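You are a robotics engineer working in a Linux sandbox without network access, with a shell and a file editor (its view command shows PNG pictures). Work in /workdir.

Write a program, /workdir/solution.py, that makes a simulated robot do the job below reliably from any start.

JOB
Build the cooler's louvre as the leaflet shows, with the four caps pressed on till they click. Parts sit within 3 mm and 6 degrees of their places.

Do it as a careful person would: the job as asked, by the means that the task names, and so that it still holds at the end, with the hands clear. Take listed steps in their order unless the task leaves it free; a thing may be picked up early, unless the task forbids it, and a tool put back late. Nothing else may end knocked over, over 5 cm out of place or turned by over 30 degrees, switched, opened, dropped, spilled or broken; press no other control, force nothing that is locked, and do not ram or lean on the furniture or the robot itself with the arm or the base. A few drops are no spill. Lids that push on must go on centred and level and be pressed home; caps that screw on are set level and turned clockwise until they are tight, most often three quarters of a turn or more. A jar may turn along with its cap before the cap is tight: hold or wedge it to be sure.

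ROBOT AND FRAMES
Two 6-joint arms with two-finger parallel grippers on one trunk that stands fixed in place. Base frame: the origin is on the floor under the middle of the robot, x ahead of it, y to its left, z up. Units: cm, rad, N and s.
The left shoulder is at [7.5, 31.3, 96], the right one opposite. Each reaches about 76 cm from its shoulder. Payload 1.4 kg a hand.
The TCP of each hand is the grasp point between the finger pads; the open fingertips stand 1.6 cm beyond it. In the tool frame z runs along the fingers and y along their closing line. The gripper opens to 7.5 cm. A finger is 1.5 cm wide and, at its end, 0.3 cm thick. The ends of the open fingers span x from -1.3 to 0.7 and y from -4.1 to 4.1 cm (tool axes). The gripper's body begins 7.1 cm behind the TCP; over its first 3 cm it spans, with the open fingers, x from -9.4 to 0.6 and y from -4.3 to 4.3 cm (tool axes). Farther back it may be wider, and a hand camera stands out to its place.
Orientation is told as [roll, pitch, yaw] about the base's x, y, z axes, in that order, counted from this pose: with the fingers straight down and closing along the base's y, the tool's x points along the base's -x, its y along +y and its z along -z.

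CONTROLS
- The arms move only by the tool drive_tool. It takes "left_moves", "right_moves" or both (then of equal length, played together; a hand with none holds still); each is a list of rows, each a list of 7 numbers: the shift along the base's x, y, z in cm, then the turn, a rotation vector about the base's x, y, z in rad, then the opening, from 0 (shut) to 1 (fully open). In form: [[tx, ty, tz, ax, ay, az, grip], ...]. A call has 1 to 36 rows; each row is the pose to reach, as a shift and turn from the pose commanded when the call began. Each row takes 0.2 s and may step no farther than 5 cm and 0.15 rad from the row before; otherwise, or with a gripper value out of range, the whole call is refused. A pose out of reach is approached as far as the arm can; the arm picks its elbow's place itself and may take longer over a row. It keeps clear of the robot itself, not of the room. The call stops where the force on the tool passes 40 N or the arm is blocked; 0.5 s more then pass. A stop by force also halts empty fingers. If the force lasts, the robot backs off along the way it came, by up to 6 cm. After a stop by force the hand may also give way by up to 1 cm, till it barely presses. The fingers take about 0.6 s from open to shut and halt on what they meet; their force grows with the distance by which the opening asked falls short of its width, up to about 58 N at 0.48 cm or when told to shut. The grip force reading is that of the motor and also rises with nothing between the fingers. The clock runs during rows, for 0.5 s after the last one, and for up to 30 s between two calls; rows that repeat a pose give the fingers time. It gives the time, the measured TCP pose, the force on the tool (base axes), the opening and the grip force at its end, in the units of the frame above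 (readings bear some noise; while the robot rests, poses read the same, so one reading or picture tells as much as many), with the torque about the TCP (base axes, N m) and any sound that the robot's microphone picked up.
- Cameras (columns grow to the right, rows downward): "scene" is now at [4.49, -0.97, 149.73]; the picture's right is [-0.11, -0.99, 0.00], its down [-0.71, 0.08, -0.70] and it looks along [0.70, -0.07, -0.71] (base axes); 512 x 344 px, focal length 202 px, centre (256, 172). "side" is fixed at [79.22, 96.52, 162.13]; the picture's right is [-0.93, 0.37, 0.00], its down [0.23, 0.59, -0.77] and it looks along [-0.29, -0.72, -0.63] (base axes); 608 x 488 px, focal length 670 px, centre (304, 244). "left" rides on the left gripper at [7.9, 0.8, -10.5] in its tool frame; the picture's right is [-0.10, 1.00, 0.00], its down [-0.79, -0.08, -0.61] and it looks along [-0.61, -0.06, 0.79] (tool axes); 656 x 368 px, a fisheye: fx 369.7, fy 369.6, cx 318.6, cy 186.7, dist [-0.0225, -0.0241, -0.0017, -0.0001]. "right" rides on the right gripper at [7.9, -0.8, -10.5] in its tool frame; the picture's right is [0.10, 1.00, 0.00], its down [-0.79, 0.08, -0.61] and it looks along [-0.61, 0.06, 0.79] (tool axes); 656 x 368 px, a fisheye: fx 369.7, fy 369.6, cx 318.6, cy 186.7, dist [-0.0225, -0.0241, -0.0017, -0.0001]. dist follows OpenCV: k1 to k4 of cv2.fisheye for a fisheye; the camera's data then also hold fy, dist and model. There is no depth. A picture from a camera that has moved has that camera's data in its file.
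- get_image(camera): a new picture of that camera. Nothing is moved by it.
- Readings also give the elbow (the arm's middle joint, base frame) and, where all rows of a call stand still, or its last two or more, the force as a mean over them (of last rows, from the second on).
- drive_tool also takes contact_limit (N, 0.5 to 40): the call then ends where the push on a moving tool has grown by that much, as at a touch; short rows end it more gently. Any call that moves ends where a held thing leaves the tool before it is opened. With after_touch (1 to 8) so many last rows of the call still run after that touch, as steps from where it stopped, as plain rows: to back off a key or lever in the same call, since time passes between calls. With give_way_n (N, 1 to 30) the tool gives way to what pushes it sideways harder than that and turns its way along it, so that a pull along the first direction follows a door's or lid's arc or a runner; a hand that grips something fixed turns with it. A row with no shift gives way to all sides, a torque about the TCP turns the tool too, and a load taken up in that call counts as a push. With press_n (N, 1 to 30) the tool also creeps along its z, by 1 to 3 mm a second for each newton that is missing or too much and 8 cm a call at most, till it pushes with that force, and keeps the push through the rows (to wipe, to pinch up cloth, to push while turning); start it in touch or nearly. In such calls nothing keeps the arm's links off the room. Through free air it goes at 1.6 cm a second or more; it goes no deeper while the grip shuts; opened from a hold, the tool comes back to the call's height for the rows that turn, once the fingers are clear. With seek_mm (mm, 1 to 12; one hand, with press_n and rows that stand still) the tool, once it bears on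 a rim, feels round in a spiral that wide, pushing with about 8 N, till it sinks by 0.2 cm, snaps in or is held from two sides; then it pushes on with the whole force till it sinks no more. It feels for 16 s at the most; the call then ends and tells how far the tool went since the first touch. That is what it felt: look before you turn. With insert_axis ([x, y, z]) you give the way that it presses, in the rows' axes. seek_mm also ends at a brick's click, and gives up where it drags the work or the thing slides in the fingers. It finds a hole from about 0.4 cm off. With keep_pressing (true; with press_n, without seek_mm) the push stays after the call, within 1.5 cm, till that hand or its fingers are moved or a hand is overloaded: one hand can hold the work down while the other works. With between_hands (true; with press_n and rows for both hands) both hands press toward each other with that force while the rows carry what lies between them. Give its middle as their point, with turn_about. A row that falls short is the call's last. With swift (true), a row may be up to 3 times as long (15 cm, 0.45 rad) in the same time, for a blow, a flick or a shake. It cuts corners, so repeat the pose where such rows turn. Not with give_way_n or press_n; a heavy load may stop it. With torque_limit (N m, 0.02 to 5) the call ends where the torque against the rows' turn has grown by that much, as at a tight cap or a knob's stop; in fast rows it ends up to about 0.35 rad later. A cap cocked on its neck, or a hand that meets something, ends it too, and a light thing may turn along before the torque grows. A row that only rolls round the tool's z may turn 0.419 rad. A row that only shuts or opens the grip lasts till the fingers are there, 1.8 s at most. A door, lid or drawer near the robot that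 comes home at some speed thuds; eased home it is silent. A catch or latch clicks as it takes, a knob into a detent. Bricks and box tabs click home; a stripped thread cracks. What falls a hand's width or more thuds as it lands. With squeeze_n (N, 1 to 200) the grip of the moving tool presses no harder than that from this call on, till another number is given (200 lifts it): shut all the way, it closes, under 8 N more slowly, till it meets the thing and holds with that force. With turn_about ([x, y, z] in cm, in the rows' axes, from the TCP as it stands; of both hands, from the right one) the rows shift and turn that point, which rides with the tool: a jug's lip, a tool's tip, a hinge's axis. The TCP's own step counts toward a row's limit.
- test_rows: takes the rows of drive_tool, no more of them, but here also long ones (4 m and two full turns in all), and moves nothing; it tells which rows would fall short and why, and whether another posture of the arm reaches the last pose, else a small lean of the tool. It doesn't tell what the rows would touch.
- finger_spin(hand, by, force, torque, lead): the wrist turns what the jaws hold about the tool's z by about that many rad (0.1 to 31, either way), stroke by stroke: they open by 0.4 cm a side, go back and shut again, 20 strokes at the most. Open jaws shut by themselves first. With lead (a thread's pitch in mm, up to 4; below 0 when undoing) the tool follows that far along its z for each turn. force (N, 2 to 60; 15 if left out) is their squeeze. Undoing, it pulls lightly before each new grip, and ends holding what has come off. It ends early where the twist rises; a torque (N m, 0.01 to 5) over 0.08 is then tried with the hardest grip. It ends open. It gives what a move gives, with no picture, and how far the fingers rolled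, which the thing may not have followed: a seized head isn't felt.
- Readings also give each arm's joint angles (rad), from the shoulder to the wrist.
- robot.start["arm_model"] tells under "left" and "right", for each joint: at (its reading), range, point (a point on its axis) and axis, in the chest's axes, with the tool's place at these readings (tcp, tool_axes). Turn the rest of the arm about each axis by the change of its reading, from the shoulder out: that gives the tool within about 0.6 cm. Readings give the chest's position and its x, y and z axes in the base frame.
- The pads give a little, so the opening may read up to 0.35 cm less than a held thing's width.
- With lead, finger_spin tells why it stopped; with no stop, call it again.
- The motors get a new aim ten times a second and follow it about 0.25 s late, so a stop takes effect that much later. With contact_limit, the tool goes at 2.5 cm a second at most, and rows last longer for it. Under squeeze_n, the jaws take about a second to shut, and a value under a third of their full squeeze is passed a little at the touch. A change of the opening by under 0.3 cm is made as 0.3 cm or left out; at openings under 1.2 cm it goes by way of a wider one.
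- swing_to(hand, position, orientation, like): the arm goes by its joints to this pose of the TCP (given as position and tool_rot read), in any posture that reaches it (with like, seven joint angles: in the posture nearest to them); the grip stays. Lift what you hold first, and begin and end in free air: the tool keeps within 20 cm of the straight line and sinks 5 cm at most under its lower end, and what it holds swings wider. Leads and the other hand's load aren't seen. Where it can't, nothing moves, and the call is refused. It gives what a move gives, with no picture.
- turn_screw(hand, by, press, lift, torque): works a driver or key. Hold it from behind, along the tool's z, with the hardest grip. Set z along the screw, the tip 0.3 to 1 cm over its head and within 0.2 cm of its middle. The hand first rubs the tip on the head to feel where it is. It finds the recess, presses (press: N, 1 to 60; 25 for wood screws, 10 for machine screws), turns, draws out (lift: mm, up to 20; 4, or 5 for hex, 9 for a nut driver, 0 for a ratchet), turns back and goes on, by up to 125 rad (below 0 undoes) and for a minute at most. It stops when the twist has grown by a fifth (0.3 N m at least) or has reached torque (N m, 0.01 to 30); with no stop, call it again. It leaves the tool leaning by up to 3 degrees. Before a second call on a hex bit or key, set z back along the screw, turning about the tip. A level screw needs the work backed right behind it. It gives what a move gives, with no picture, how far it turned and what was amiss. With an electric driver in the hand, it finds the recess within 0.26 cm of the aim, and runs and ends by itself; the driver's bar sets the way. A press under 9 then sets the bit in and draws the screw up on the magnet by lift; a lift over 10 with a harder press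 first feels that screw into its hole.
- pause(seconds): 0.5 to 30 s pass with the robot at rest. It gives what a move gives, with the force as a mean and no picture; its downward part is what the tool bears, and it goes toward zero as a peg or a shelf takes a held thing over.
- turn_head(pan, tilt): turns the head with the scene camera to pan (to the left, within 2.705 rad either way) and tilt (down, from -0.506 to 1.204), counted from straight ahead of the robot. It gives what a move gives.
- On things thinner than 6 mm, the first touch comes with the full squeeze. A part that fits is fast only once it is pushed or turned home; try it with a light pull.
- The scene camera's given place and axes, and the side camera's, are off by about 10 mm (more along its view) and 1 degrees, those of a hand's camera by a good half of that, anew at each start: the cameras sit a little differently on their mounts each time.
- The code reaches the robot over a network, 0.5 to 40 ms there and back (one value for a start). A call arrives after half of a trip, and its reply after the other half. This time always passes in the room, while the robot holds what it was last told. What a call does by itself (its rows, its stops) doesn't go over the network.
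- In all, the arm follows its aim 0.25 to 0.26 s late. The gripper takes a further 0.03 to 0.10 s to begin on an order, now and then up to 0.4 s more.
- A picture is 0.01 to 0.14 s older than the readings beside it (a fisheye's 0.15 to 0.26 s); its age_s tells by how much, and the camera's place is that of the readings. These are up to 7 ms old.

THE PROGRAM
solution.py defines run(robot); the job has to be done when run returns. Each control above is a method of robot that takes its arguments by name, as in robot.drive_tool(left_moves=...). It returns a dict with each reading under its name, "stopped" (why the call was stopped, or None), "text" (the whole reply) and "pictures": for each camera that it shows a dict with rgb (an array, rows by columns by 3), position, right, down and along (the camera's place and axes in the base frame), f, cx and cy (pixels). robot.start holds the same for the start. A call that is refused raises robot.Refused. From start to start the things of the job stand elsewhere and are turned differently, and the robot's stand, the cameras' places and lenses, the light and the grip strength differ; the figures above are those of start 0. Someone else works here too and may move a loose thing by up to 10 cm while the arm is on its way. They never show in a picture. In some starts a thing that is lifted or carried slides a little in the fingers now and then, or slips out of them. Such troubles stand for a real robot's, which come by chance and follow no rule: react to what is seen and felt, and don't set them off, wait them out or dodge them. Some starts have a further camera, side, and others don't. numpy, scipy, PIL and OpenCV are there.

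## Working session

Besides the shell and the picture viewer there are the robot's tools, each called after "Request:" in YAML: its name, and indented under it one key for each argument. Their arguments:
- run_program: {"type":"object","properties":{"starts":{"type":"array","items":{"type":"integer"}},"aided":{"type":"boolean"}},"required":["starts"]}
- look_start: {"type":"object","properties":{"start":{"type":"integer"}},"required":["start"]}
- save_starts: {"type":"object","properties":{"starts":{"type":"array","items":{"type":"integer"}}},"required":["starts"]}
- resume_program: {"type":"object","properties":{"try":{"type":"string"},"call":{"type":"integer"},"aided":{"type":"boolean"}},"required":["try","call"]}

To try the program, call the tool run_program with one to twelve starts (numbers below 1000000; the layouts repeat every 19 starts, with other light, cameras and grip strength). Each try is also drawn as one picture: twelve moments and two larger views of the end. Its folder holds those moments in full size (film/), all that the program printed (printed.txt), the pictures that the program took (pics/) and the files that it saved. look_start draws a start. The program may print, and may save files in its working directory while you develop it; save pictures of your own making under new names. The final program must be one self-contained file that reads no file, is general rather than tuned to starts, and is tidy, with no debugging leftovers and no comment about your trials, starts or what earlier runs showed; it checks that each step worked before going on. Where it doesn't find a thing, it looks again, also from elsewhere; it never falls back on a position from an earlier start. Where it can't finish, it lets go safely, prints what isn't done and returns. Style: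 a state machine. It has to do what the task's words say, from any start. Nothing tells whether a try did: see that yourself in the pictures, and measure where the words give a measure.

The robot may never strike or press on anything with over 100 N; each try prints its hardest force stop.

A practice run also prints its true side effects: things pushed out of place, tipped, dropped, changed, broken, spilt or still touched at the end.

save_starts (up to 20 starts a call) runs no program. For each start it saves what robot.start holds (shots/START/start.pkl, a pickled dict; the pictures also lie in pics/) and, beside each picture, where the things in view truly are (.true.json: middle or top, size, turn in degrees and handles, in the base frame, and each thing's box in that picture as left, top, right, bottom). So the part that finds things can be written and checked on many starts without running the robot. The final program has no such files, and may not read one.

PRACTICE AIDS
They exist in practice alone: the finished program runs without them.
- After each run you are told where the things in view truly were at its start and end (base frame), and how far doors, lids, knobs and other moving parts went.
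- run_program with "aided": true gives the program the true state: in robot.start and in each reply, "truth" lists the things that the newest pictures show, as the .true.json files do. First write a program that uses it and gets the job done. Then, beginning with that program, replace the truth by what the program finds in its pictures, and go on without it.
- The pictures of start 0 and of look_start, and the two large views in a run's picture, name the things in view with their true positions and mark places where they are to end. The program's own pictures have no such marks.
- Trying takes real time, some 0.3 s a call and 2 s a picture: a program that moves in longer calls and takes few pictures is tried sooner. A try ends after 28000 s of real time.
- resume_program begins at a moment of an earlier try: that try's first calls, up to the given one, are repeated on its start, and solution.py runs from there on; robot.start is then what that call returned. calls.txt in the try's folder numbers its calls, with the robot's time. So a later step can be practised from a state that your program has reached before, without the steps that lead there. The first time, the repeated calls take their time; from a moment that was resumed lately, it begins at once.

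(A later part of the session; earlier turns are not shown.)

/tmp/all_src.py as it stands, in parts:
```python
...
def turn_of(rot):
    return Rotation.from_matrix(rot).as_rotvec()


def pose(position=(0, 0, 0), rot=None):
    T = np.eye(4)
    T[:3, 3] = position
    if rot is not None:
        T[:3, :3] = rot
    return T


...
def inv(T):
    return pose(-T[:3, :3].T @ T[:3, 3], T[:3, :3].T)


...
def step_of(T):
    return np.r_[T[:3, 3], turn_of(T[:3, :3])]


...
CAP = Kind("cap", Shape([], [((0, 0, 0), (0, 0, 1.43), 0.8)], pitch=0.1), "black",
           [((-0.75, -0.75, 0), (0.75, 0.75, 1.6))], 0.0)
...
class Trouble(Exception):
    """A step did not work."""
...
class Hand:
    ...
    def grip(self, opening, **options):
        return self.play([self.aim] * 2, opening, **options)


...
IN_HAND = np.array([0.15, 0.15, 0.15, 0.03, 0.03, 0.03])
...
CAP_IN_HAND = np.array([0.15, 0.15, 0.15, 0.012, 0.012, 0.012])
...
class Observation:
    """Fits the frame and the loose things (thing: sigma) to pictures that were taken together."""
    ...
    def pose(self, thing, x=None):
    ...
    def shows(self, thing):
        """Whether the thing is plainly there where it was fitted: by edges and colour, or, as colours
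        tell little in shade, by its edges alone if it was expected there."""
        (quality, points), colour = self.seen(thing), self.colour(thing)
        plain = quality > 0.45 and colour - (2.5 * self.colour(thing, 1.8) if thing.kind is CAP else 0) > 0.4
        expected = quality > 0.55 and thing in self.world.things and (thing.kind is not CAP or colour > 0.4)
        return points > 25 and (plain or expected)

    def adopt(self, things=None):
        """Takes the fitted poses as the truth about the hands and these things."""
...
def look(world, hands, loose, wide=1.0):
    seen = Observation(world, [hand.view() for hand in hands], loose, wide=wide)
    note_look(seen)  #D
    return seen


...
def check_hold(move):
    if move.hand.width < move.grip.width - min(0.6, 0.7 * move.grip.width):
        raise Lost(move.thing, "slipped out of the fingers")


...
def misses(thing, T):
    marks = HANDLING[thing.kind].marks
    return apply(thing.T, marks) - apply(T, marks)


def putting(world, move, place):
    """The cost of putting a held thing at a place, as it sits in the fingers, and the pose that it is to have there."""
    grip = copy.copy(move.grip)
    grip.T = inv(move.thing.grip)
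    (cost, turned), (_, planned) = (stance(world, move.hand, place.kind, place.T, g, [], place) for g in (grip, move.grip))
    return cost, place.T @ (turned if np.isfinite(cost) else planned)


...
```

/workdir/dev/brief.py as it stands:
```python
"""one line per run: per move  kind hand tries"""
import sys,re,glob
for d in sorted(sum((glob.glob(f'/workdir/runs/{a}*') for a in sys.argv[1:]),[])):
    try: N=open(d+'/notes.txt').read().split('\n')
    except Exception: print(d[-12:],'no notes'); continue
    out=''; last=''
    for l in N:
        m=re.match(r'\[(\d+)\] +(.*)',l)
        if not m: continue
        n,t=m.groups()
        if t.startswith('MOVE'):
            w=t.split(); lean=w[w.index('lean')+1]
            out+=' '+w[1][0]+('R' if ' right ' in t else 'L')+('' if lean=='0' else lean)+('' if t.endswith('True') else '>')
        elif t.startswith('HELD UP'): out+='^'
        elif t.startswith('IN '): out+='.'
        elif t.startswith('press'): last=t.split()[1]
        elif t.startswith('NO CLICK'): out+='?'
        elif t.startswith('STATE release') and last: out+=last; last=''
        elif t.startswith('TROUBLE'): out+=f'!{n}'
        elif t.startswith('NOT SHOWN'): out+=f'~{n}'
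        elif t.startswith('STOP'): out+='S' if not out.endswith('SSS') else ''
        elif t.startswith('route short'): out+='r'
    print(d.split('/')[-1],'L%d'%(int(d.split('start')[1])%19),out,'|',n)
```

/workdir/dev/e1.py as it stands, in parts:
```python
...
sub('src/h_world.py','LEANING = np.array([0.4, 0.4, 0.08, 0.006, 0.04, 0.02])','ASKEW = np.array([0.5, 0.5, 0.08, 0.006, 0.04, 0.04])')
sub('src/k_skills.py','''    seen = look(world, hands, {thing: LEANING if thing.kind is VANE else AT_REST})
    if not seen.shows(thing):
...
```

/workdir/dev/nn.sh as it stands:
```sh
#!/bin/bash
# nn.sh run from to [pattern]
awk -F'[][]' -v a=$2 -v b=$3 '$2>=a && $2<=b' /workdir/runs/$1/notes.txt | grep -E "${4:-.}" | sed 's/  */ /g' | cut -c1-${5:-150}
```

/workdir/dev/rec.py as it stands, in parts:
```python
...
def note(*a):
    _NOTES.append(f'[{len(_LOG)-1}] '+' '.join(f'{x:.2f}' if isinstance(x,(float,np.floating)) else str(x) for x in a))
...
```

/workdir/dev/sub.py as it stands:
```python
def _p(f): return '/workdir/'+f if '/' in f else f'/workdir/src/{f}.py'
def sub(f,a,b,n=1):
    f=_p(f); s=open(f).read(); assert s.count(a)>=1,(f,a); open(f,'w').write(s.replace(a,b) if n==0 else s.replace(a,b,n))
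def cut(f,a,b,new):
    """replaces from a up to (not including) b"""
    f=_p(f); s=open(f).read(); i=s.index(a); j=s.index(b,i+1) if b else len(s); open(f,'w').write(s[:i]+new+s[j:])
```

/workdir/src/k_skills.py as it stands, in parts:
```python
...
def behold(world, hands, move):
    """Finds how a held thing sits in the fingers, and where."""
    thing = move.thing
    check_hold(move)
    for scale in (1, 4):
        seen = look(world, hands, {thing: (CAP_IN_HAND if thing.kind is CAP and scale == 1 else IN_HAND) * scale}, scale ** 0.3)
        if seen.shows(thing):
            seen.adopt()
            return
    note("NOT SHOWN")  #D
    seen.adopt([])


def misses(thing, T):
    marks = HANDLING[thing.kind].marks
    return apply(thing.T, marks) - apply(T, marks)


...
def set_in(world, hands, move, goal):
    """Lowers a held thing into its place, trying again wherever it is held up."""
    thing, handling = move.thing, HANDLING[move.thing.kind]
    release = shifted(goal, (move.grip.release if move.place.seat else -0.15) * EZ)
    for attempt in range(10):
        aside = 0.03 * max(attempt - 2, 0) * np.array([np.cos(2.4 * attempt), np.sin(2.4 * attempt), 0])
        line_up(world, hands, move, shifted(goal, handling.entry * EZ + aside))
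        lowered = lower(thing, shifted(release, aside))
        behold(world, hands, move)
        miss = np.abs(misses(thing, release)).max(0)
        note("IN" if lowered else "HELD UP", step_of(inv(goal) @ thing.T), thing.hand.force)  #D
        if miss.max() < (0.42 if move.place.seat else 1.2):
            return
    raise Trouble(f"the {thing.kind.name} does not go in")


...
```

```bash
cd /workdir/dev; cat > /tmp/e.py <<'EOF'
from sub import *
cut('k_skills','''    """Finds how a held thing sits in the fingers''','''def misses(''','''    """Finds how a held thing sits in the fingers, and where. If it shows poorly, it may have slid or turned there."""
    thing = move.thing
    check_hold(move)
    seen = look(world, hands, {thing: CAP_IN_HAND if thing.kind is CAP else IN_HAND})
    quality = seen.seen(thing)[0] * seen.shows(thing)
    if quality < 0.72:
        sigma = CAP_IN_HAND * [4, 4, 4, 1, 1, 1] if thing.kind is CAP and quality else 4 * IN_HAND
        again = Observation(world, seen.views, {thing: sigma}, wide=1.5)
        if again.seen(thing)[0] * again.shows(thing) > quality + 0.13:
            note("WIDE", quality, again.seen(thing)[0], step_of(inv(seen.pose(thing)) @ again.pose(thing)))  #D
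            seen = again
    if not seen.shows(thing): note("NOT SHOWN")  #D
    seen.adopt([thing] if seen.shows(thing) else [])


''')
sub('k_skills','''    for attempt in range(10):
        aside =''','''    for attempt in range(10):
        turned = np.linalg.norm(turn_of((thing.grip @ move.grip.T)[:3, :3]))
        if move.place.seat and turned > 0.22 and np.isinf(putting(world, move, move.place)[0]):
            raise Trouble(f"the {thing.kind.name} has turned in the fingers")
        aside =''')
EOF
python3 - < /tmp/e.py; sed -i "s/        elif t.startswith('STOP')/        elif t.startswith('WIDE'): out+='w'\n        elif t.startswith('STOP')/" brief.py; P="MOVE|shut|IN|HELD|STOP|CLICK|LEFT|TROUBLE|DROP|NOT|FALLEN"; ./nn.sh 037_start193 330 560 "$P" 110 | awk 'NR<6 || !/HELD/ || NR%4==0'; python3 brief.py 031_start189
```

```text
[330] HELD UP [ 0.14 0.16 1.32 0.01 -0.01 0.01] [ 0. -1.5 1.1]
[337] HELD UP [ 0.14 0.18 1.28 0.01 -0.01 0. ] [-1.9 0.3 0.9]
[350] HELD UP [ 0.17 0.16 1.4 0.01 -0.02 0.02] [-1.9 -0.3 1.3]
[364] HELD UP [ 0.16 0.15 1.4 0.01 -0.03 0.01] [-0.8 -0.4 1. ]
[375] HELD UP [ 0.18 0.18 1.37 0.01 -0.03 0.01] [-1.8 -0.3 0.7]
[405] HELD UP [ 0.23 0.15 1.36 -0. -0.01 0.02] [-1.8 0.8 0.5]
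[429] TROUBLE the vane does not go in
[442] HELD UP [-0.12 0.32 1.43 0. -0.01 0. ] [-0.1 -0.3 2.1]
[471] HELD UP [-0.1 0.41 1.63 0.02 -0.02 -0. ] [ 0.5 -0.3 2.2]
[499] HELD UP [-0.29 0.76 1.94 0.04 0.01 -0.01] [-2.5 1.8 4. ]
[506] TROUBLE the vane does not go in
[528] MOVE vane left 1.85 lean 0 tilt 45.00 [53.54 19.4 ] [55.5 -9.71] True
[539] shut 0.24 31.60 [ 0.03 0.05 0.11 0. 0. -0. ]
[558] IN [-0.05 0.04 0.08 -0. 0. 0. ] [-1.1 0.1 0.2]
031_start189 L18  kR>. cR>. vR. vR. vR. vL. vR. vL. vL. vL. vL. lR. kR-35. kR. cRr.5 cR!477 cR!485 cR.15 cR.20 cR.20 | 602
```

```bash
cd /workdir && ls && wc -l src/* && cat build.py && ls runs 2>/dev/null | tail -20
```

```text
build.py
dev
keep
pics
runs
shots
solution.py
src
start0
summ.py
   101 src/a_geom.py
   102 src/b_shape.py
   105 src/c_view.py
   151 src/d_fit.py
    65 src/e_kin.py
   107 src/f_parts.py
   274 src/g_hand.py
   229 src/h_world.py
   318 src/i_find.py
   391 src/j_plan.py
    69 src/j_sweep.py
   349 src/k_skills.py
   344 src/l_job.py
  2605 total
import sys,glob
src=''.join(open(f).read() for f in sorted(glob.glob('/workdir/src/[a-z]_*.py')))
if len(sys.argv)==1: src=''.join(l for l in src.splitlines(True) if not l.rstrip().endswith('#D'))
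for f in sys.argv[1:]: src+='\n'+(open(f).read() if f.endswith('.py') else f)
open('/workdir/solution.py','w').write(src.rstrip()+'\n')
compile(src,'solution.py','exec'); print(len(src.split('\n')),'lines')
036_start16
036_start3
036_start7
037_start163
037_start178
037_start190
037_start191
037_start192
037_start193
037_start194
037_start195
038_start2
038_start3
038_start4
038_start5
038_start6
038_start8
sol_015.py
sol_016.py
sol_018.py
```

```bash
cd /workdir && cat src/l_job.py
```

```text
# ---------------------------------------------------------------- the job

WANTED = {VANE: 8, STRIP: 2, LINK_BAR: 1, CAP: 4}
SEATED = 0.5                            # how far from its seat a part may be seen
PATIENCE = 15                           # failed steps after which the job is given up


def tour(world, places):
    """Pictures from these places of both hands."""
    views = []
    for hand in world.hands:
        for place in places:
            travel(world, hand, lookout(hand, *place), 0.0)
            views.append(hand.view())
        travel(world, hand, lookout(hand, *PARKING))
        hand.parked = True
    return views


def peer(world):
    """Pictures of the table just behind the frame, which its far rail hides from the other places."""
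    views = []
    for hand in world.hands:
        for middle in (-9, 0, 9):
            points = apply(world.frame.T, grid(middle + span(4, 2), [0], [-0.4])) + 10 * world.bench.away
            if watch(world, hand, points):
                views.append(hand.view())
        park(world, hand)
    return views


def rounds(world):
    """Pictures of the table, from more and more places."""
    yield tour(world, LOOKOUTS)
    if world.bench:
        yield peer(world)
    yield tour(world, MORE_LOOKOUTS)


def missing(world, kind):
    return WANTED[kind] - len(world.all(kind))


def place_stand(world, views):
    """Finds the stand with its vanes: at the start, or when one of them is lost because it has been moved."""
    old = world.all(STAND)
    standing = [thing for thing in world.things + world.lost[-1:] if thing.place in old]
    if not old or world.lost[-1] in standing:
        slots = [(inv(vane.place.T) @ vane.T)[0, 3] for vane in standing] or SLOTS
        T = find_stand(world, views, slots, *old)
        if T is not None and all(gap(stand.T, T) > 1.2 for stand in old):
            stand = Thing(STAND, T)
            world.things = [thing for thing in world.things if thing not in old + standing]
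            world.things += [stand] + [Thing(VANE, T @ pose([x, 0, VANE.foot]), stand) for x in slots]


def take_stock(world, views):
    """Adds the things that the pictures show and that are still missing; True if none is missing then."""
    if missing(world, VANE):
        place_stand(world, views)
    for kind in WANTED:
        lost = any(thing.kind is kind for thing in world.lost)
        for find in {VANE: [find_loose, find_fallen] * lost, CAP: [find_loose]}.get(kind, [find_fallen] * lost + [find_loose]):
            if missing(world, kind):
                world.things += find(world, views, kind, missing(world, kind))
    strips = world.all(STRIP)
    if len(strips) == 2 and not world.all(REST):
        world.things.append(Thing(REST, world.resting(REST, (strips[0].T + strips[1].T)[:3, 3] / 2, yaw_of(strips[0].T))))
    note("found", [len(world.all(kind)) for kind in WANTED], *[f"{c.T[:2, 3]}{getattr(c, 'note', '')}" for c in world.all(CAP)])  #D
    return not any(missing(world, kind) for kind in WANTED)


def seats(world):
    """The frame's seats in the leaflet's order; of a kind, those farthest from the parts come first."""
    places = {VANE: [(x, 0, HANG) for x in SLOTS], LINK_BAR: [(0, 0, 1.75)], STRIP: [(0, s * RAIL, RAIL_TOP) for s in SIDES],
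              CAP: grid([-POST, POST], [-RAIL, RAIL], [RAIL_TOP + 1.0])}
    found = []
    for kind, points in places.items():
        source = np.mean([thing.T[:3, 3] for thing in world.all(kind)] + [BASES["right"]], axis=0)
        found += sorted((Place(kind, world.frame.T @ pose(p), True) for p in points),
                        key=lambda place: -np.linalg.norm(place.T[:3, 3] - source))
    return found


class Job:
    """The state machine: each state does its step and returns the next state."""

    def __init__(self, robot):
        self.robot, self.world = robot, World(robot)
        self.seats, self.shunned = [], []
        self.move = self.goal = self.eyes = None
        self.troubles = self.strokes = self.searches = 0

    def run(self):
        state = self.survey
        while state:
            note("STATE", state.__name__)  #D
            try:
                state = state()
            except (Trouble, self.robot.Refused, np.linalg.LinAlgError) as trouble:
                note("TROUBLE", str(trouble))  #D
                state = self.recover(trouble) if state != self.finish else self.report

    def empty_seats(self):
        return [seat for seat in self.seats if not any(thing.place is seat for thing in self.world.things)]

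    # ------------------------------------------------------------ states

    def survey(self):
        """Finds the frame, the table and the parts."""
        world, views = self.world, []
        for more in rounds(world):
            for hand in world.hands * (not world.bench):
                own = [view for view in more if view.hand is hand]
                if not views:
                    hand.calibrate([hand.first_view] + own[:2])
                for view in own:
                    view.tool = hand.pose_at(view.joints)
                find_frame(world, own)
            views += more
            if world.frame:
                anchor(world, more if world.bench else views + views)
                world.bench = Bench(world, views)
                if take_stock(world, views):
                    break
        if not world.frame:
            print("The frame was not found.")
            return self.report
        self.seats = seats(world)
        return self.choose

    def search(self):
        """Looks again for the parts that are missing."""
        views = []
        self.searches += 1
        for more in rounds(self.world):
            anchor(self.world, more)
            views += more
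            if take_stock(self.world, views):
                break
        return self.choose

    def choose(self):
        """Picks the next move: fallen parts are put right and awkward caps are fetched, then the seats are filled in order."""
        world, empty, self.move = self.world, self.empty_seats(), None
        if not empty or self.troubles > PATIENCE:
            return self.finish
        planner, seat = Planner(world, self.shunned), empty[0]
        if self.searches < len(world.lost):
            return self.search
        fallen = [thing for thing in world.things if thing.fallen and (thing.kind is not CAP or seat.kind is CAP)]
        self.move = cheapest(self.righting(thing) for thing in fallen)
        if not self.move and seat.kind is not CAP:
            self.move = self.fetching(planner)
        if not self.move:
            filled = self.seats[:self.seats.index(seat)]
            things = [thing for thing in world.all(seat.kind) if thing.place not in filled]
            if seat.kind is CAP:
                things = [thing for thing in things if thing.place not in self.seats and not thing.fallen]
            things = lying_at(seat, things) or things
            self.move = cheapest(planner.direct(thing, seat) for thing in things)
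            if things and (not self.move or self.move.cost > (EASY if seat.kind is VANE else 7)):
                spots = [spot for spot in self.spots(seat.kind) if spot is not seat]
                self.move = cheapest([self.move, planner.by_way_of(things, spots, [seat])])
            self.move = self.move or cheapest(self.righting(thing) for thing in things)
        if self.move:
            m = self.move; note("MOVE", m.thing.kind.name, m.hand.side, m.cost, "lean", m.grip.lean, "tilt", np.degrees(np.arcsin(-m.grip.T[2, 0])), m.thing.T[:2, 3], m.place.T[:2, 3], m.place.seat)  #D
            return self.take
        if missing(world, seat.kind) and self.searches < len(world.lost) + 2:
            return self.search
        print(f"No {seat.kind.name} that a hand can bring to its seat was found.")
        return self.finish

    def spots(self, kind, thing=None, angles=()):
        """Free places to leave a thing for a while, upright or rolled either way by these angles."""
        world = self.world
        if kind is VANE:
            spots = [seat for seat in self.empty_seats() if seat.kind is VANE]
        else:
            spots = rest_spots(world) * (kind is STRIP) + table_spots(world, kind, 14 if kind is CAP and not thing else 8, [thing])
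        spots = [spot.tipped(s * angle) for spot in spots for angle in angles for s in SIDES] or spots
        return [spot for spot in spots if vacant(world, spot, thing)]

    def righting(self, thing):
        """A move that brings a fallen thing to its seat, else to a spot where it gets its right stance,
        else to one where it lies better for that."""
        planner, empty, kind = Planner(self.world, self.shunned, thing), self.empty_seats(), thing.kind
        own = [seat for seat in empty if seat.kind is kind]
        move = planner.direct(thing, empty[0]) if empty[0] in own and kind is not CAP else None
        if move and move.cost < 6.5:
            return move
        good = [spot for spot in self.spots(kind, thing) + self.spots(kind, thing, TIPPING[kind])
                if spot.seat or any(planner.direct(spot.settled, seat) for seat in own)]
        move = cheapest([move, *(planner.direct(thing, spot) for spot in good)])
        if kind is not VANE and (not move or move.cost > 6 and kind is not CAP):
            move = cheapest([move, planner.by_way_of([thing], self.spots(kind, thing, [90, 110]), good)])
        return move

    def tidied(self):
        """The world as it will be once a strip that is in use has been put back."""
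        world = copy.copy(self.world)
        world.things = world.things + ([Thing(STRIP, self.move.place.T)] if self.move else [])
        return world

    def awkward_caps(self, limit):
        """The loose caps whose grip would cost more than that once the other parts are in the frame,
        each with its cost as things stand, the cheapest first."""
        now, later = self.tidied(), self.tidied()
        caps = [cap for cap in now.all(CAP) if cap.place is None]
        for _ in range(2):
            later.things = [t for t in now.things if t.kind not in WANTED] + caps + [Thing(LOUVRE, now.frame.T)]
            caps = [cap for cap in caps if taking_cost(later, cap, cap.T) + 1.5 * cap.misses > limit]
        return sorted(((taking_cost(now, cap, cap.T) + 1.5 * cap.misses, cap) for cap in caps), key=lambda pair: pair[0])

    def fetching(self, planner):
        """A move that brings an awkward cap to a better place: by hand if that is safe, else with a strip.
        Where neither will do, the caps beside it are cleared away first."""
        def by_hand(cap):
            return cheapest(planner.direct(cap, spot) for spot in table_spots(world, CAP, 5))

        def clearing(cap):
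            beside = [c for c in world.all(CAP) if c.place is None and 0 < gap(c.T, cap.T) < 13]
            return cheapest(by_hand(c) for c in beside if taking_cost(world, c, c.T) + 1.5 * c.misses <= HARD)

        world, awkward = self.world, self.awkward_caps(EASY)
        move = by_hand(awkward[0][1]) if awkward and awkward[0][0] <= HARD else None
        for cost, cap in self.awkward_caps(HARD) if awkward and not move else []:
            move = move or (cost > HARD and self.strokes < 14 and planner.sweeping(cap)) or clearing(cap) or by_hand(cap)
        return move

    def take(self):
        take(self.world, self.move)
        return self.sweep if self.move.sweeps else self.carry

    def sweep(self):
        """With a strip in hand, sweeps a cap that no hand can take well."""
        world, move = self.world, self.move
        self.strokes += 1
        for cost, cap in self.awkward_caps(HARD):
            if cost > HARD and self.strokes < 16:
                ways = lanes(self.tidied(), cap)
                stroke = best_stroke(world, move.hand, move.thing, cap, ways, inv(move.thing.grip)[None], np.zeros(1))
                if stroke:
                    note("STROKE", cost, cap.T[:2, 3], stroke.cost, yaw_of(stroke.lane) / DEG, stroke.length, np.degrees(np.arcsin(abs(stroke.plough[2, 0]))))  #D
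                    cap.misses = 0
                    sweep(world, move, stroke)
                    return self.sweep
        return self.carry

    def carry(self):
        self.goal, self.eyes = bring(self.world, self.move)
        return self.set_in

    def set_in(self):
        set_in(self.world, self.eyes, self.move, self.goal)
        return self.press if self.move.place.seat and self.move.thing.kind is CAP else self.release

    def press(self):
        """Presses a cap on till it clicks; without a click, only a look can tell that it is home."""
        hand = self.move.hand
        for attempt in range(2):
            press_home(hand)
            if hand.clicked:
                return self.release
        note("NO CLICK")  #D
        behold(self.world, self.eyes, self.move)
        hand.clicked = misses(self.move.thing, self.goal)[0, 2] < 0.15
        if not hand.clicked:
            raise Trouble("the cap did not click home")
        return self.release

    def release(self):
        move = self.move
        let_go(move)
        self.goal = move.place.settled.T @ inv(move.place.T) @ self.goal
        unsure = move.thing.fallen and move.thing.kind is CAP
        move.thing.fallen = unsure or abs(self.goal[2, 2]) < 0.9
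        if move.place.seat and move.thing.kind is CAP and not move.hand.clicked:
            raise Trouble("the cap came loose again")
        if not check_place(self.world, self.eyes, move.thing, self.goal, SEATED if move.place.seat else np.inf):
            raise Trouble(f"the {move.thing.kind.name} does not sit in its seat")
        move.thing.place = move.place
        move.thing.T = self.goal if move.place.seat else slid(self.goal, move.thing.T)
        return self.examine if unsure else self.choose

    def examine(self):
        """Looks whether a cap that had fallen stands upright, now that it is in a free spot."""
        examine(self.world, self.move.hand, self.move.thing)
        self.troubles += self.move.thing.fallen
        return self.choose

    def recover(self, trouble):
        """The state to go on with after a step has failed."""
        print(f"A step failed: {trouble}.")
        self.troubles += 1
        move = self.move
        if isinstance(trouble, Lost):
            self.world.forget(trouble.thing)
        if not move or self.troubles > 2 * PATIENCE:
            return self.choose
        if not isinstance(trouble, Lost):
            self.shunned.append((move.hand, move.grip))
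            move.thing.misses += 1
            move.thing.fallen |= move.thing.kind is CAP and move.hand.load is not None
        if move.hand.load and move.place is move.origin:
            return self.set_down
        return self.back_off

    def back_off(self):
        """Draws the hand up; what it still holds goes back to where it was taken, or else to a free spot."""
        world, move, kind = self.world, self.move, self.move.thing.kind
        if not move.hand.parked:
            move.hand.slide(shifted(move.hand.T, LIFT * EZ), 0.8)
        if not move.hand.load:
            park(world, move.hand)
            return self.choose
        if move.thing.fallen or putting(world, move, move.origin)[0] > HARD:
            spots = self.spots(kind, move.thing) + self.spots(kind, move.thing, TIPPING[kind])
            move.origin = min([move.origin] + spots, key=lambda spot: putting(world, move, spot)[0] + (spot is move.origin))
        move.place, move.sweeps = move.origin, False
        return self.carry

    def set_down(self):
        """Lets go of a thing that can't be put back, on whatever lies under it."""
        move, self.move = self.move, None
        put_down(self.world, move)
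        self.world.forget(move.thing)
        return self.choose

    def finish(self):
        for hand in self.world.hands * bool(self.world.bench):
            park(self.world, hand)
        return self.report

    def report(self):
        left = [seat.kind.name for seat in self.empty_seats()]
        if left or not self.seats:
            print("Not done:", ", ".join(f"{left.count(name)} x {name}" for name in dict.fromkeys(left)) or "everything")
        else:
            print("The louvre is built.")


def run(robot):
    Job(robot).run()
```

```bash
cd /workdir && cat src/k_skills.py
```

```text
# ---------------------------------------------------------------- skills

LOOKOUTS = [(-20, 42, 102, 25), (-5, 27, 99, 0), (15, 44, 102, 27), (28, 34, 103, 12)]
MORE_LOOKOUTS = [(45, 30, 99, 0), (28, 51, 94, 24), (-5, 50, 95, 20), (-40, 34, 103, 12)]
SQUEEZE, LIFT = 30, 4.0


def travel(world, hand, T, opening=None):
    """Takes a hand to T round what is in its way; the other arm makes room if need be."""
    via, other = [], world.other(hand)
    if hand.joints_for(T)[1] < -1.5:
        raise Trouble(f"the {hand.side} hand can't reach its place")
    if world.bench:
        width = hand.width if hand.load else max(hand.width, opening or 0)
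        via, short = route(world, hand, T, width)
        near = arms_apart(hand, hand.joints_for(T)[0][None], width, other, other.joints)[0] < 6
        if (near or short > 0.5) and not other.load and not other.parked:
            park(world, other)
            via, short = route(world, hand, T, width)
        if short > 0.3: note("route short", hand.side, short)  #D
    if gap(hand.T, T) > 12:
        hand.residual = np.eye(4)
    hand.parked = False
    hand.settle(T, via, opening)


def park(world, hand):
    if not hand.parked:
        hand.parked = True
        hand.settle(lookout(hand, *PARKING), route(world, hand, lookout(hand, *PARKING), hand.width)[0])
        hand.residual = np.eye(4)
        if gap(hand.read, hand.aim) > 1.0:          # in free air, the arm is where it was told to be
            hand.aim, hand.lag = hand.read, np.zeros(6)


def look(world, hands, loose, wide=1.0):
    seen = Observation(world, [hand.view() for hand in hands], loose, wide=wide)
    note_look(seen)  #D
    return seen


def watch(world, hand, points, work=None):
    """Takes a hand to where it sees the points well; False if there is no such place."""
    place = watching_pose(world, hand, points, work)
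    if place is not None and np.abs(change(hand.T, place)).max() > 1e-6:
        travel(world, hand, place, FULL)
    return place is not None


def locate(world, hands, thing):
    """Looks where exactly a thing lies; what it stands in has gone along with it. False if it is not seen."""
    before = thing.T
    for sigma in (np.sqrt(AT_REST.reshape(2, 3) ** 2 @ before[:3, :3] ** 2).ravel(), ASKEW):
        seen = look(world, hands, {thing: sigma})
        if seen.shows(thing):
            break
    else:
        return False
    seen.adopt()
    if thing.kind is VANE and not thing.fallen:         # seen edge on, its lean can't be told
        thing.T = thing.T @ pose(PIN * EZ, about(1, np.arcsin(thing.T[2, 0]))) @ pose(-PIN * EZ)
    for other in world.things:
        if other is not thing and isinstance(thing.place, Thing) and thing.place in (other, other.place):
            other.T = shifted(other.T, (thing.T - before)[:3, 3] * [1, 1, 0])
    return True


def eyes_on(world, hand, thing):
    """Takes both hands to where they see a thing well; gives those that do."""
    points = apply(thing.T, thing.kind.sight_points)
    return [h for h in (hand, world.other(hand)) if watch(world, h, points)] or [hand]


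def find_fallen(world, views, kind, count):
    """Up to count lost things of a kind, however they lie. The likeliest are looked at from near by, to tell which side is up."""
    def plainest(pairs):
        return sorted(pairs, key=lambda pair: -pair[0])

    middle, found, visited = kind.shape.core.mean(0), [], []
    rolls = [pose(middle, turn(kind.axis * k * np.pi / 2)) @ pose(-middle) for k in range(4)]
    for quality, thing in plainest(fit_fallen(world, best_views(world, views, kind, T, 3), kind, T) for T in fallen_guesses(world, views, kind)):
        if quality > 0.6 and len(visited) < 3 and len(found) < count and plausible(world, thing, visited, 0.1):
            near = [hand.view() for hand in eyes_on(world, world.hands[0], thing)]
            anchor(world, near)
            near += best_views(world, views, kind, thing.T, 2)
            quality, thing = plainest(fit_fallen(world, near, kind, thing.T @ roll) for roll in rolls)[0]
            note("FALLEN", kind.name, thing.T[:3, 3], thing.T[2, :3], quality)  #D
            visited.append(thing)
            found += [thing] * int(quality > 0.65)
    return found


def take(world, move):
    """Grips a thing where it is seen to be, and lifts it."""
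    hand, thing, grip, handling = move.hand, move.thing, move.grip, HANDLING[move.thing.kind]

    def grasp(rise):
        return thing.T @ grip.T @ pose(rise * grip.way)

    def off(rise):
        shift, angles = np.split(change(hand.T, grasp(rise)), 2)
        return np.r_[np.maximum(np.abs(shift @ thing.T[:3, :3]) - handling.slack * thing.kind.axis, 0), np.abs(angles)]

    thing.T = thing.T @ move.taken
    blind = thing.misses or thing.kind is CAP and hidden(world, hand, grasp(handling.above), thing)
    if blind and not locate(world, eyes_on(world, hand, thing), thing):
        raise Lost(thing, "is not where it was")
    travel(world, hand, grasp(handling.above + 2.5), grip.opening)
    for attempt in range(7):
        seen = not (blind and thing.kind is CAP and hidden(world, hand, hand.T, thing)) and locate(world, [hand], thing)
        if not (seen or attempt):
            if not blind:
                raise Trouble(f"the {thing.kind.name} does not show under the hand")
            look(world, [hand], {}, 0.4).adopt()
        miss = off(handling.above) / (1 + attempt / 4)
        note("take", hand.side, thing.kind.name, change(hand.T, grasp(handling.above)))  #D
        if miss[:2].max() < 0.12 and miss[2] < 0.35 and miss[3:].max() < 0.02:
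            hand.slide(grasp(-grip.dip))
            note("down", change(hand.T, grasp(0)), hand.force)  #D
            if np.linalg.norm(off(0)[:3]) < 0.45 + 0.05 * attempt:
                break
            hand.slide(grasp(handling.above + 1), 0.8)
        hand.home(grasp(handling.above), np.zeros((1, 3)), 0.08, 1.0)
    else:
        raise Trouble(f"the fingers can't get at the {thing.kind.name}")
    hand.grip(0.0, squeeze_n=SQUEEZE)
    note("shut", hand.width, hand.reply[hand.side + "_grip_force"], change(hand.T, grasp(0)))  #D
    if not grip.width - min(0.45, 0.7 * grip.width) < hand.width < grip.opening - 0.35:
        hand.grip(grip.opening)
        hand.slide(grasp(handling.above + 2), 0.8)
        if thing.misses and thing.kind in (STRIP, LINK_BAR):
            raise Lost(thing, "does not lie as it seemed to")
        raise Trouble(f"the fingers missed the {thing.kind.name}")
    move.origin = Place(thing.kind, thing.T)
    thing.held_by(hand)
    thing.place, hand.clicked = None, False
    centre(thing, grip)
    hand.slide(shifted(hand.T, LIFT * EZ), 0.8)


def centre(thing, grip):
    """Reckons with the fingers' having brought the thing between them into line."""
    middle = thing.kind.hull.mean(0)
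    if thing.kind is CAP and thing.hand.width < grip.width + 0.05:
        askew = np.cross(thing.grip[:3, 2], unit(thing.grip[:3, 2] * [1, 0, 1]))
        thing.grip = thing.grip @ pose(middle) @ pose(rot=turn(askew @ thing.grip[:3, :3])) @ pose(-middle)
    thing.grip = shifted(thing.grip, -EY * apply(thing.grip, middle)[1])


def check_hold(move):
    if move.hand.width < move.grip.width - min(0.6, 0.7 * move.grip.width):
        raise Lost(move.thing, "slipped out of the fingers")


def behold(world, hands, move):
    """Finds how a held thing sits in the fingers, and where. If it shows poorly, it may have slid or turned there."""
    thing = move.thing
    check_hold(move)
    seen = look(world, hands, {thing: CAP_IN_HAND if thing.kind is CAP else IN_HAND})
    quality = seen.seen(thing)[0] * seen.shows(thing)
    if quality < 0.72:
        sigma = CAP_IN_HAND * [4, 4, 4, 1, 1, 1] if thing.kind is CAP and quality else 4 * IN_HAND
        again = Observation(world, seen.views, {thing: sigma}, wide=1.5)
        if again.seen(thing)[0] * again.shows(thing) > quality + 0.13:
            note("WIDE", quality, again.seen(thing)[0], step_of(inv(seen.pose(thing)) @ again.pose(thing)))  #D
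            seen = again
    if not seen.shows(thing): note("NOT SHOWN")  #D
    seen.adopt([thing] if seen.shows(thing) else [])


def misses(thing, T):
    marks = HANDLING[thing.kind].marks
    return apply(thing.T, marks) - apply(T, marks)


def putting(world, move, place):
    """The cost of putting a held thing at a place, as it sits in the fingers, and the pose that it is to have there."""
    grip = copy.copy(move.grip)
    grip.T = inv(move.thing.grip)
    (cost, turned), (_, planned) = (stance(world, move.hand, place.kind, place.T, g, [], place) for g in (grip, move.grip))
    return cost, place.T @ (turned if np.isfinite(cost) else planned)


def bring(world, move):
    """Carries a held thing over its place, with the other hand watching; gives its goal and the hands that see it."""
    hand, thing, handling = move.hand, move.thing, HANDLING[move.thing.kind]
    goal, hands, watcher = putting(world, move, move.place)[1], [hand], world.other(hand)
    work = np.array([shifted(goal, rise * EZ) @ inv(thing.grip) for rise in (handling.entry, 0, 4.2, 7)])
    travel(world, hand, work[2])
    if watch(world, watcher, apply(goal, thing.kind.sight_points) + handling.entry * EZ, work):
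        hands.append(watcher)
    behold(world, hands, move)
    return goal, hands


def sweep(world, move, stroke):
    """Pushes a cap along its lane with the end of the held strip, and looks after each stage whether it came along."""
    hand, strip, cap, along = move.hand, move.thing, stroke.cap, stroke.lane[:3, 0]

    def strip_at(ahead, rise=0.0):
        return pose(cap.T[:3, 3] + ahead * along + rise * EZ, stroke.lane[:3, :3]) @ stroke.plough

    def go(ahead, rise=0.0):
        return hand.follow(strip_at(ahead, rise) @ inv(strip.grip))

    def sees_cap(doubt):
        check_hold(move)
        seen = look(world, hands, {strip: IN_HAND, cap: AT_REST * [doubt, doubt, 1, 1, 1, 1]}, 1.5)
        seen.adopt([thing for thing in (strip, cap) if seen.shows(thing)])
        cap.T = world.resting(CAP, cap.T[:3, 3], 0.0)
        note("sweep cap", apply(inv(stroke.lane), cap.T[:3, 3]), seen.shows(cap), "tip", apply(inv(stroke.lane) @ strip.T @ inv(stroke.plough), np.zeros(3)), seen.shows(strip), hand.force)  #D
        return seen.shows(cap)

    lag, hands, watcher = hand.lag, [hand], world.other(hand)
    strips = np.array([strip_at(ahead, rise) for rise in (0, LIFT) for ahead in (-RUN_IN, stroke.length)])
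    travel(world, hand, strips[2] @ inv(strip.grip))
    points = np.vstack([apply(stroke.lane, grid(np.linspace(0, stroke.length, 4), SIDES, [0.3, 1.5])),
                        *(apply(T, STRIP.shape.core[::3]) for T in strips[:2])])
    if watch(world, watcher, points[points[:, 2] < world.table + 7], strips @ inv(strip.grip)):
        hands.append(watcher)
    for rise in (1.5, 0.0):
        sees_cap(1)
        go(-RUN_IN, rise)
    sees_cap(1)
    for stage in range(int(stroke.length / 2.5) + 2):
        ahead = min(stroke.length - (cap.T - stroke.lane)[:3, 3] @ along, 2.5)
        if ahead < 0.4 or not go(ahead):
            break
        cap.T = expected = shifted(cap.T, ahead * along)
        if sees_cap(2.5) and gap(cap.T, expected) > 1.0:
            break
    hand.follow(shifted(hand.T, 0.3 * EZ - 0.6 * along))
    hand.lag = lag
    hand.slide(shifted(hand.T, LIFT * EZ), 0.8)
    if not (sees_cap(1) or watcher not in hands or hidden(world, watcher, watcher.T, cap) or sees_cap(4)):
        raise Lost(cap, "is not where it was swept to")


def line_up(world, hands, move, T):
    """Brings a held thing to T, from above, by looking and correcting."""
    thing, handling = move.thing, HANDLING[move.thing.kind]
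    tolerance = handling.tolerance if move.place.seat else 0.2
    for attempt in range(4):
        move.hand.home(T @ inv(thing.grip), apply(thing.grip, handling.marks), tolerance, handling.drop)
        behold(world, hands, move)
        miss = np.abs(misses(thing, T)).max(0)
        note("line", thing.kind.name, step_of(inv(T) @ thing.T), thing.hand.force)  #D
        if miss[:2].max() < tolerance * (1.5 + attempt / 3) and miss[2] < 0.25:
            return
    if miss[:2].max() > 0.4 + 4 * tolerance:
        raise Trouble(f"the {thing.kind.name} can't be lined up with its place")


def lower(thing, T):
    """Lowers a held thing to T in short steps; False as soon as it is held up."""
    height = thing.T[2, 3] - T[2, 3]
    while height > 0:
        height = max(0.0, height - 0.95)
        thing.hand.slide(shifted(T, height * EZ) @ inv(thing.grip), 0.25)
        note("lower", height, step_of(inv(T) @ thing.T), thing.hand.force)  #D
        if misses(thing, T)[:, 2].max() > height + 0.4:
            return False
    return True


def set_in(world, hands, move, goal):
    """Lowers a held thing into its place, trying again wherever it is held up."""
    thing, handling = move.thing, HANDLING[move.thing.kind]
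    release = shifted(goal, (move.grip.release if move.place.seat else -0.15) * EZ)
    for attempt in range(10):
        turned = np.linalg.norm(turn_of((thing.grip @ move.grip.T)[:3, :3]))
        if move.place.seat and turned > 0.22 and np.isinf(putting(world, move, move.place)[0]):
            raise Trouble(f"the {thing.kind.name} has turned in the fingers")
        aside = 0.03 * max(attempt - 2, 0) * np.array([np.cos(2.4 * attempt), np.sin(2.4 * attempt), 0])
        line_up(world, hands, move, shifted(goal, handling.entry * EZ + aside))
        lowered = lower(thing, shifted(release, aside))
        behold(world, hands, move)
        miss = np.abs(misses(thing, release)).max(0)
        note("IN" if lowered else "HELD UP", step_of(inv(goal) @ thing.T), thing.hand.force)  #D
        if miss.max() < (0.42 if move.place.seat else 1.2):
            return
    raise Trouble(f"the {thing.kind.name} does not go in")


def press_home(hand):
    """Presses down harder and harder till there is a click, then eases off the same way."""
    force = 0
    while force < 40 and not hand.clicked:
        force += 5
        hand.press(5)
        note("press", force, hand.T[:3, 3], hand.force, hand.reply.get("heard"))  #D
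    hand.press(min(4 - force, 0))
    note("eased", hand.T[:3, 3], hand.force, hand.reply.get("heard"))  #D


def let_go(move):
    hand, thing = move.hand, move.thing
    thing.held_by(None)
    hand.grip(max(hand.width, move.grip.width) + 1.2)
    hand.slide(hand.T @ pose((HANDLING[thing.kind].above + 2.5) * move.grip.way), 0.8)


def put_down(world, move):
    """Lowers a held thing straight down till something bears it, and lets go."""
    thing = move.thing
    lower(thing, shifted(thing.T, (world.table - apply(thing.T, thing.kind.hull)[:, 2].min()) * EZ))
    let_go(move)


def examine(world, hand, cap):
    """Finds how a cap lies that may have toppled, from close by and from several sides."""
    scores = np.zeros(len(CAP_STANCES))
    cap.T = world.resting(CAP, apply(cap.T, 0.8 * EZ), 0.0)
    tools = poses(cap.T[:3, 3] - WATCH_TURNS @ [-0.5, 0, 6.0], WATCH_TURNS)
    joints, room = hand.joints_for(tools)
    tools = tools[(room > 1.0) & (np.abs(joints[:, 4:]) < [0.6, 1.6]).all(1)]
    tools = tools[clearance(world, tools, hand_balls(hand, 5.0)) > 2.0]
    lines = unit(apply(tools, hand.mount[None, :3, 3])[:, 0] - cap.T[:3, 3])
    for n in {np.argmax(lines @ (side + EZ)) for side in turns(5)[:len(tools), :3, 0]}:
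        travel(world, hand, tools[n], 5.0)
        seen = look(world, [hand], {cap: AT_REST})
        if seen.shows(cap):
            seen.adopt()
            seen.views[0].tool = hand.T
            scores += [cap_likeness(seen.views[0], cap.T @ turned) for turned in CAP_STANCES]
            note("examine", lines[n], 100 * scores[:2], 100 * scores[2:].max(), scores[2:].argmax() * 6, 100 * np.roll(scores[2:], 30)[scores[2:].argmax()])  #D
    if not scores.any():
        raise Lost(cap, "is not where it was put")
    cap.T, cap.fallen = world.resting(CAP, cap.T[:3, 3], 0.0) @ CAP_STANCES[np.argmax(scores)], np.argmax(scores) > 0


def check_place(world, hands, thing, goal, tolerance):
    """Looks whether a thing that was let go sits at its goal; in doubt, again from other places."""
    def sits():
        rests = HANDLING[thing.kind].marks + (PIN * EZ if thing.kind is VANE else 0)
        note("LEFT", thing.kind.name, step_of(inv(goal) @ thing.T))  #D
        return (np.abs(apply(thing.T, rests) - apply(goal, rests)) < tolerance).all()

    thing.T = goal
    seen = look(world, hands, {thing: LET_GO})
    if seen.shows(thing):
        seen.adopt()
        if sits():
            return True
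    if not locate(world, eyes_on(world, hands[0], thing), thing):
        raise Lost(thing, "is not where it was put")
    return sits()
```

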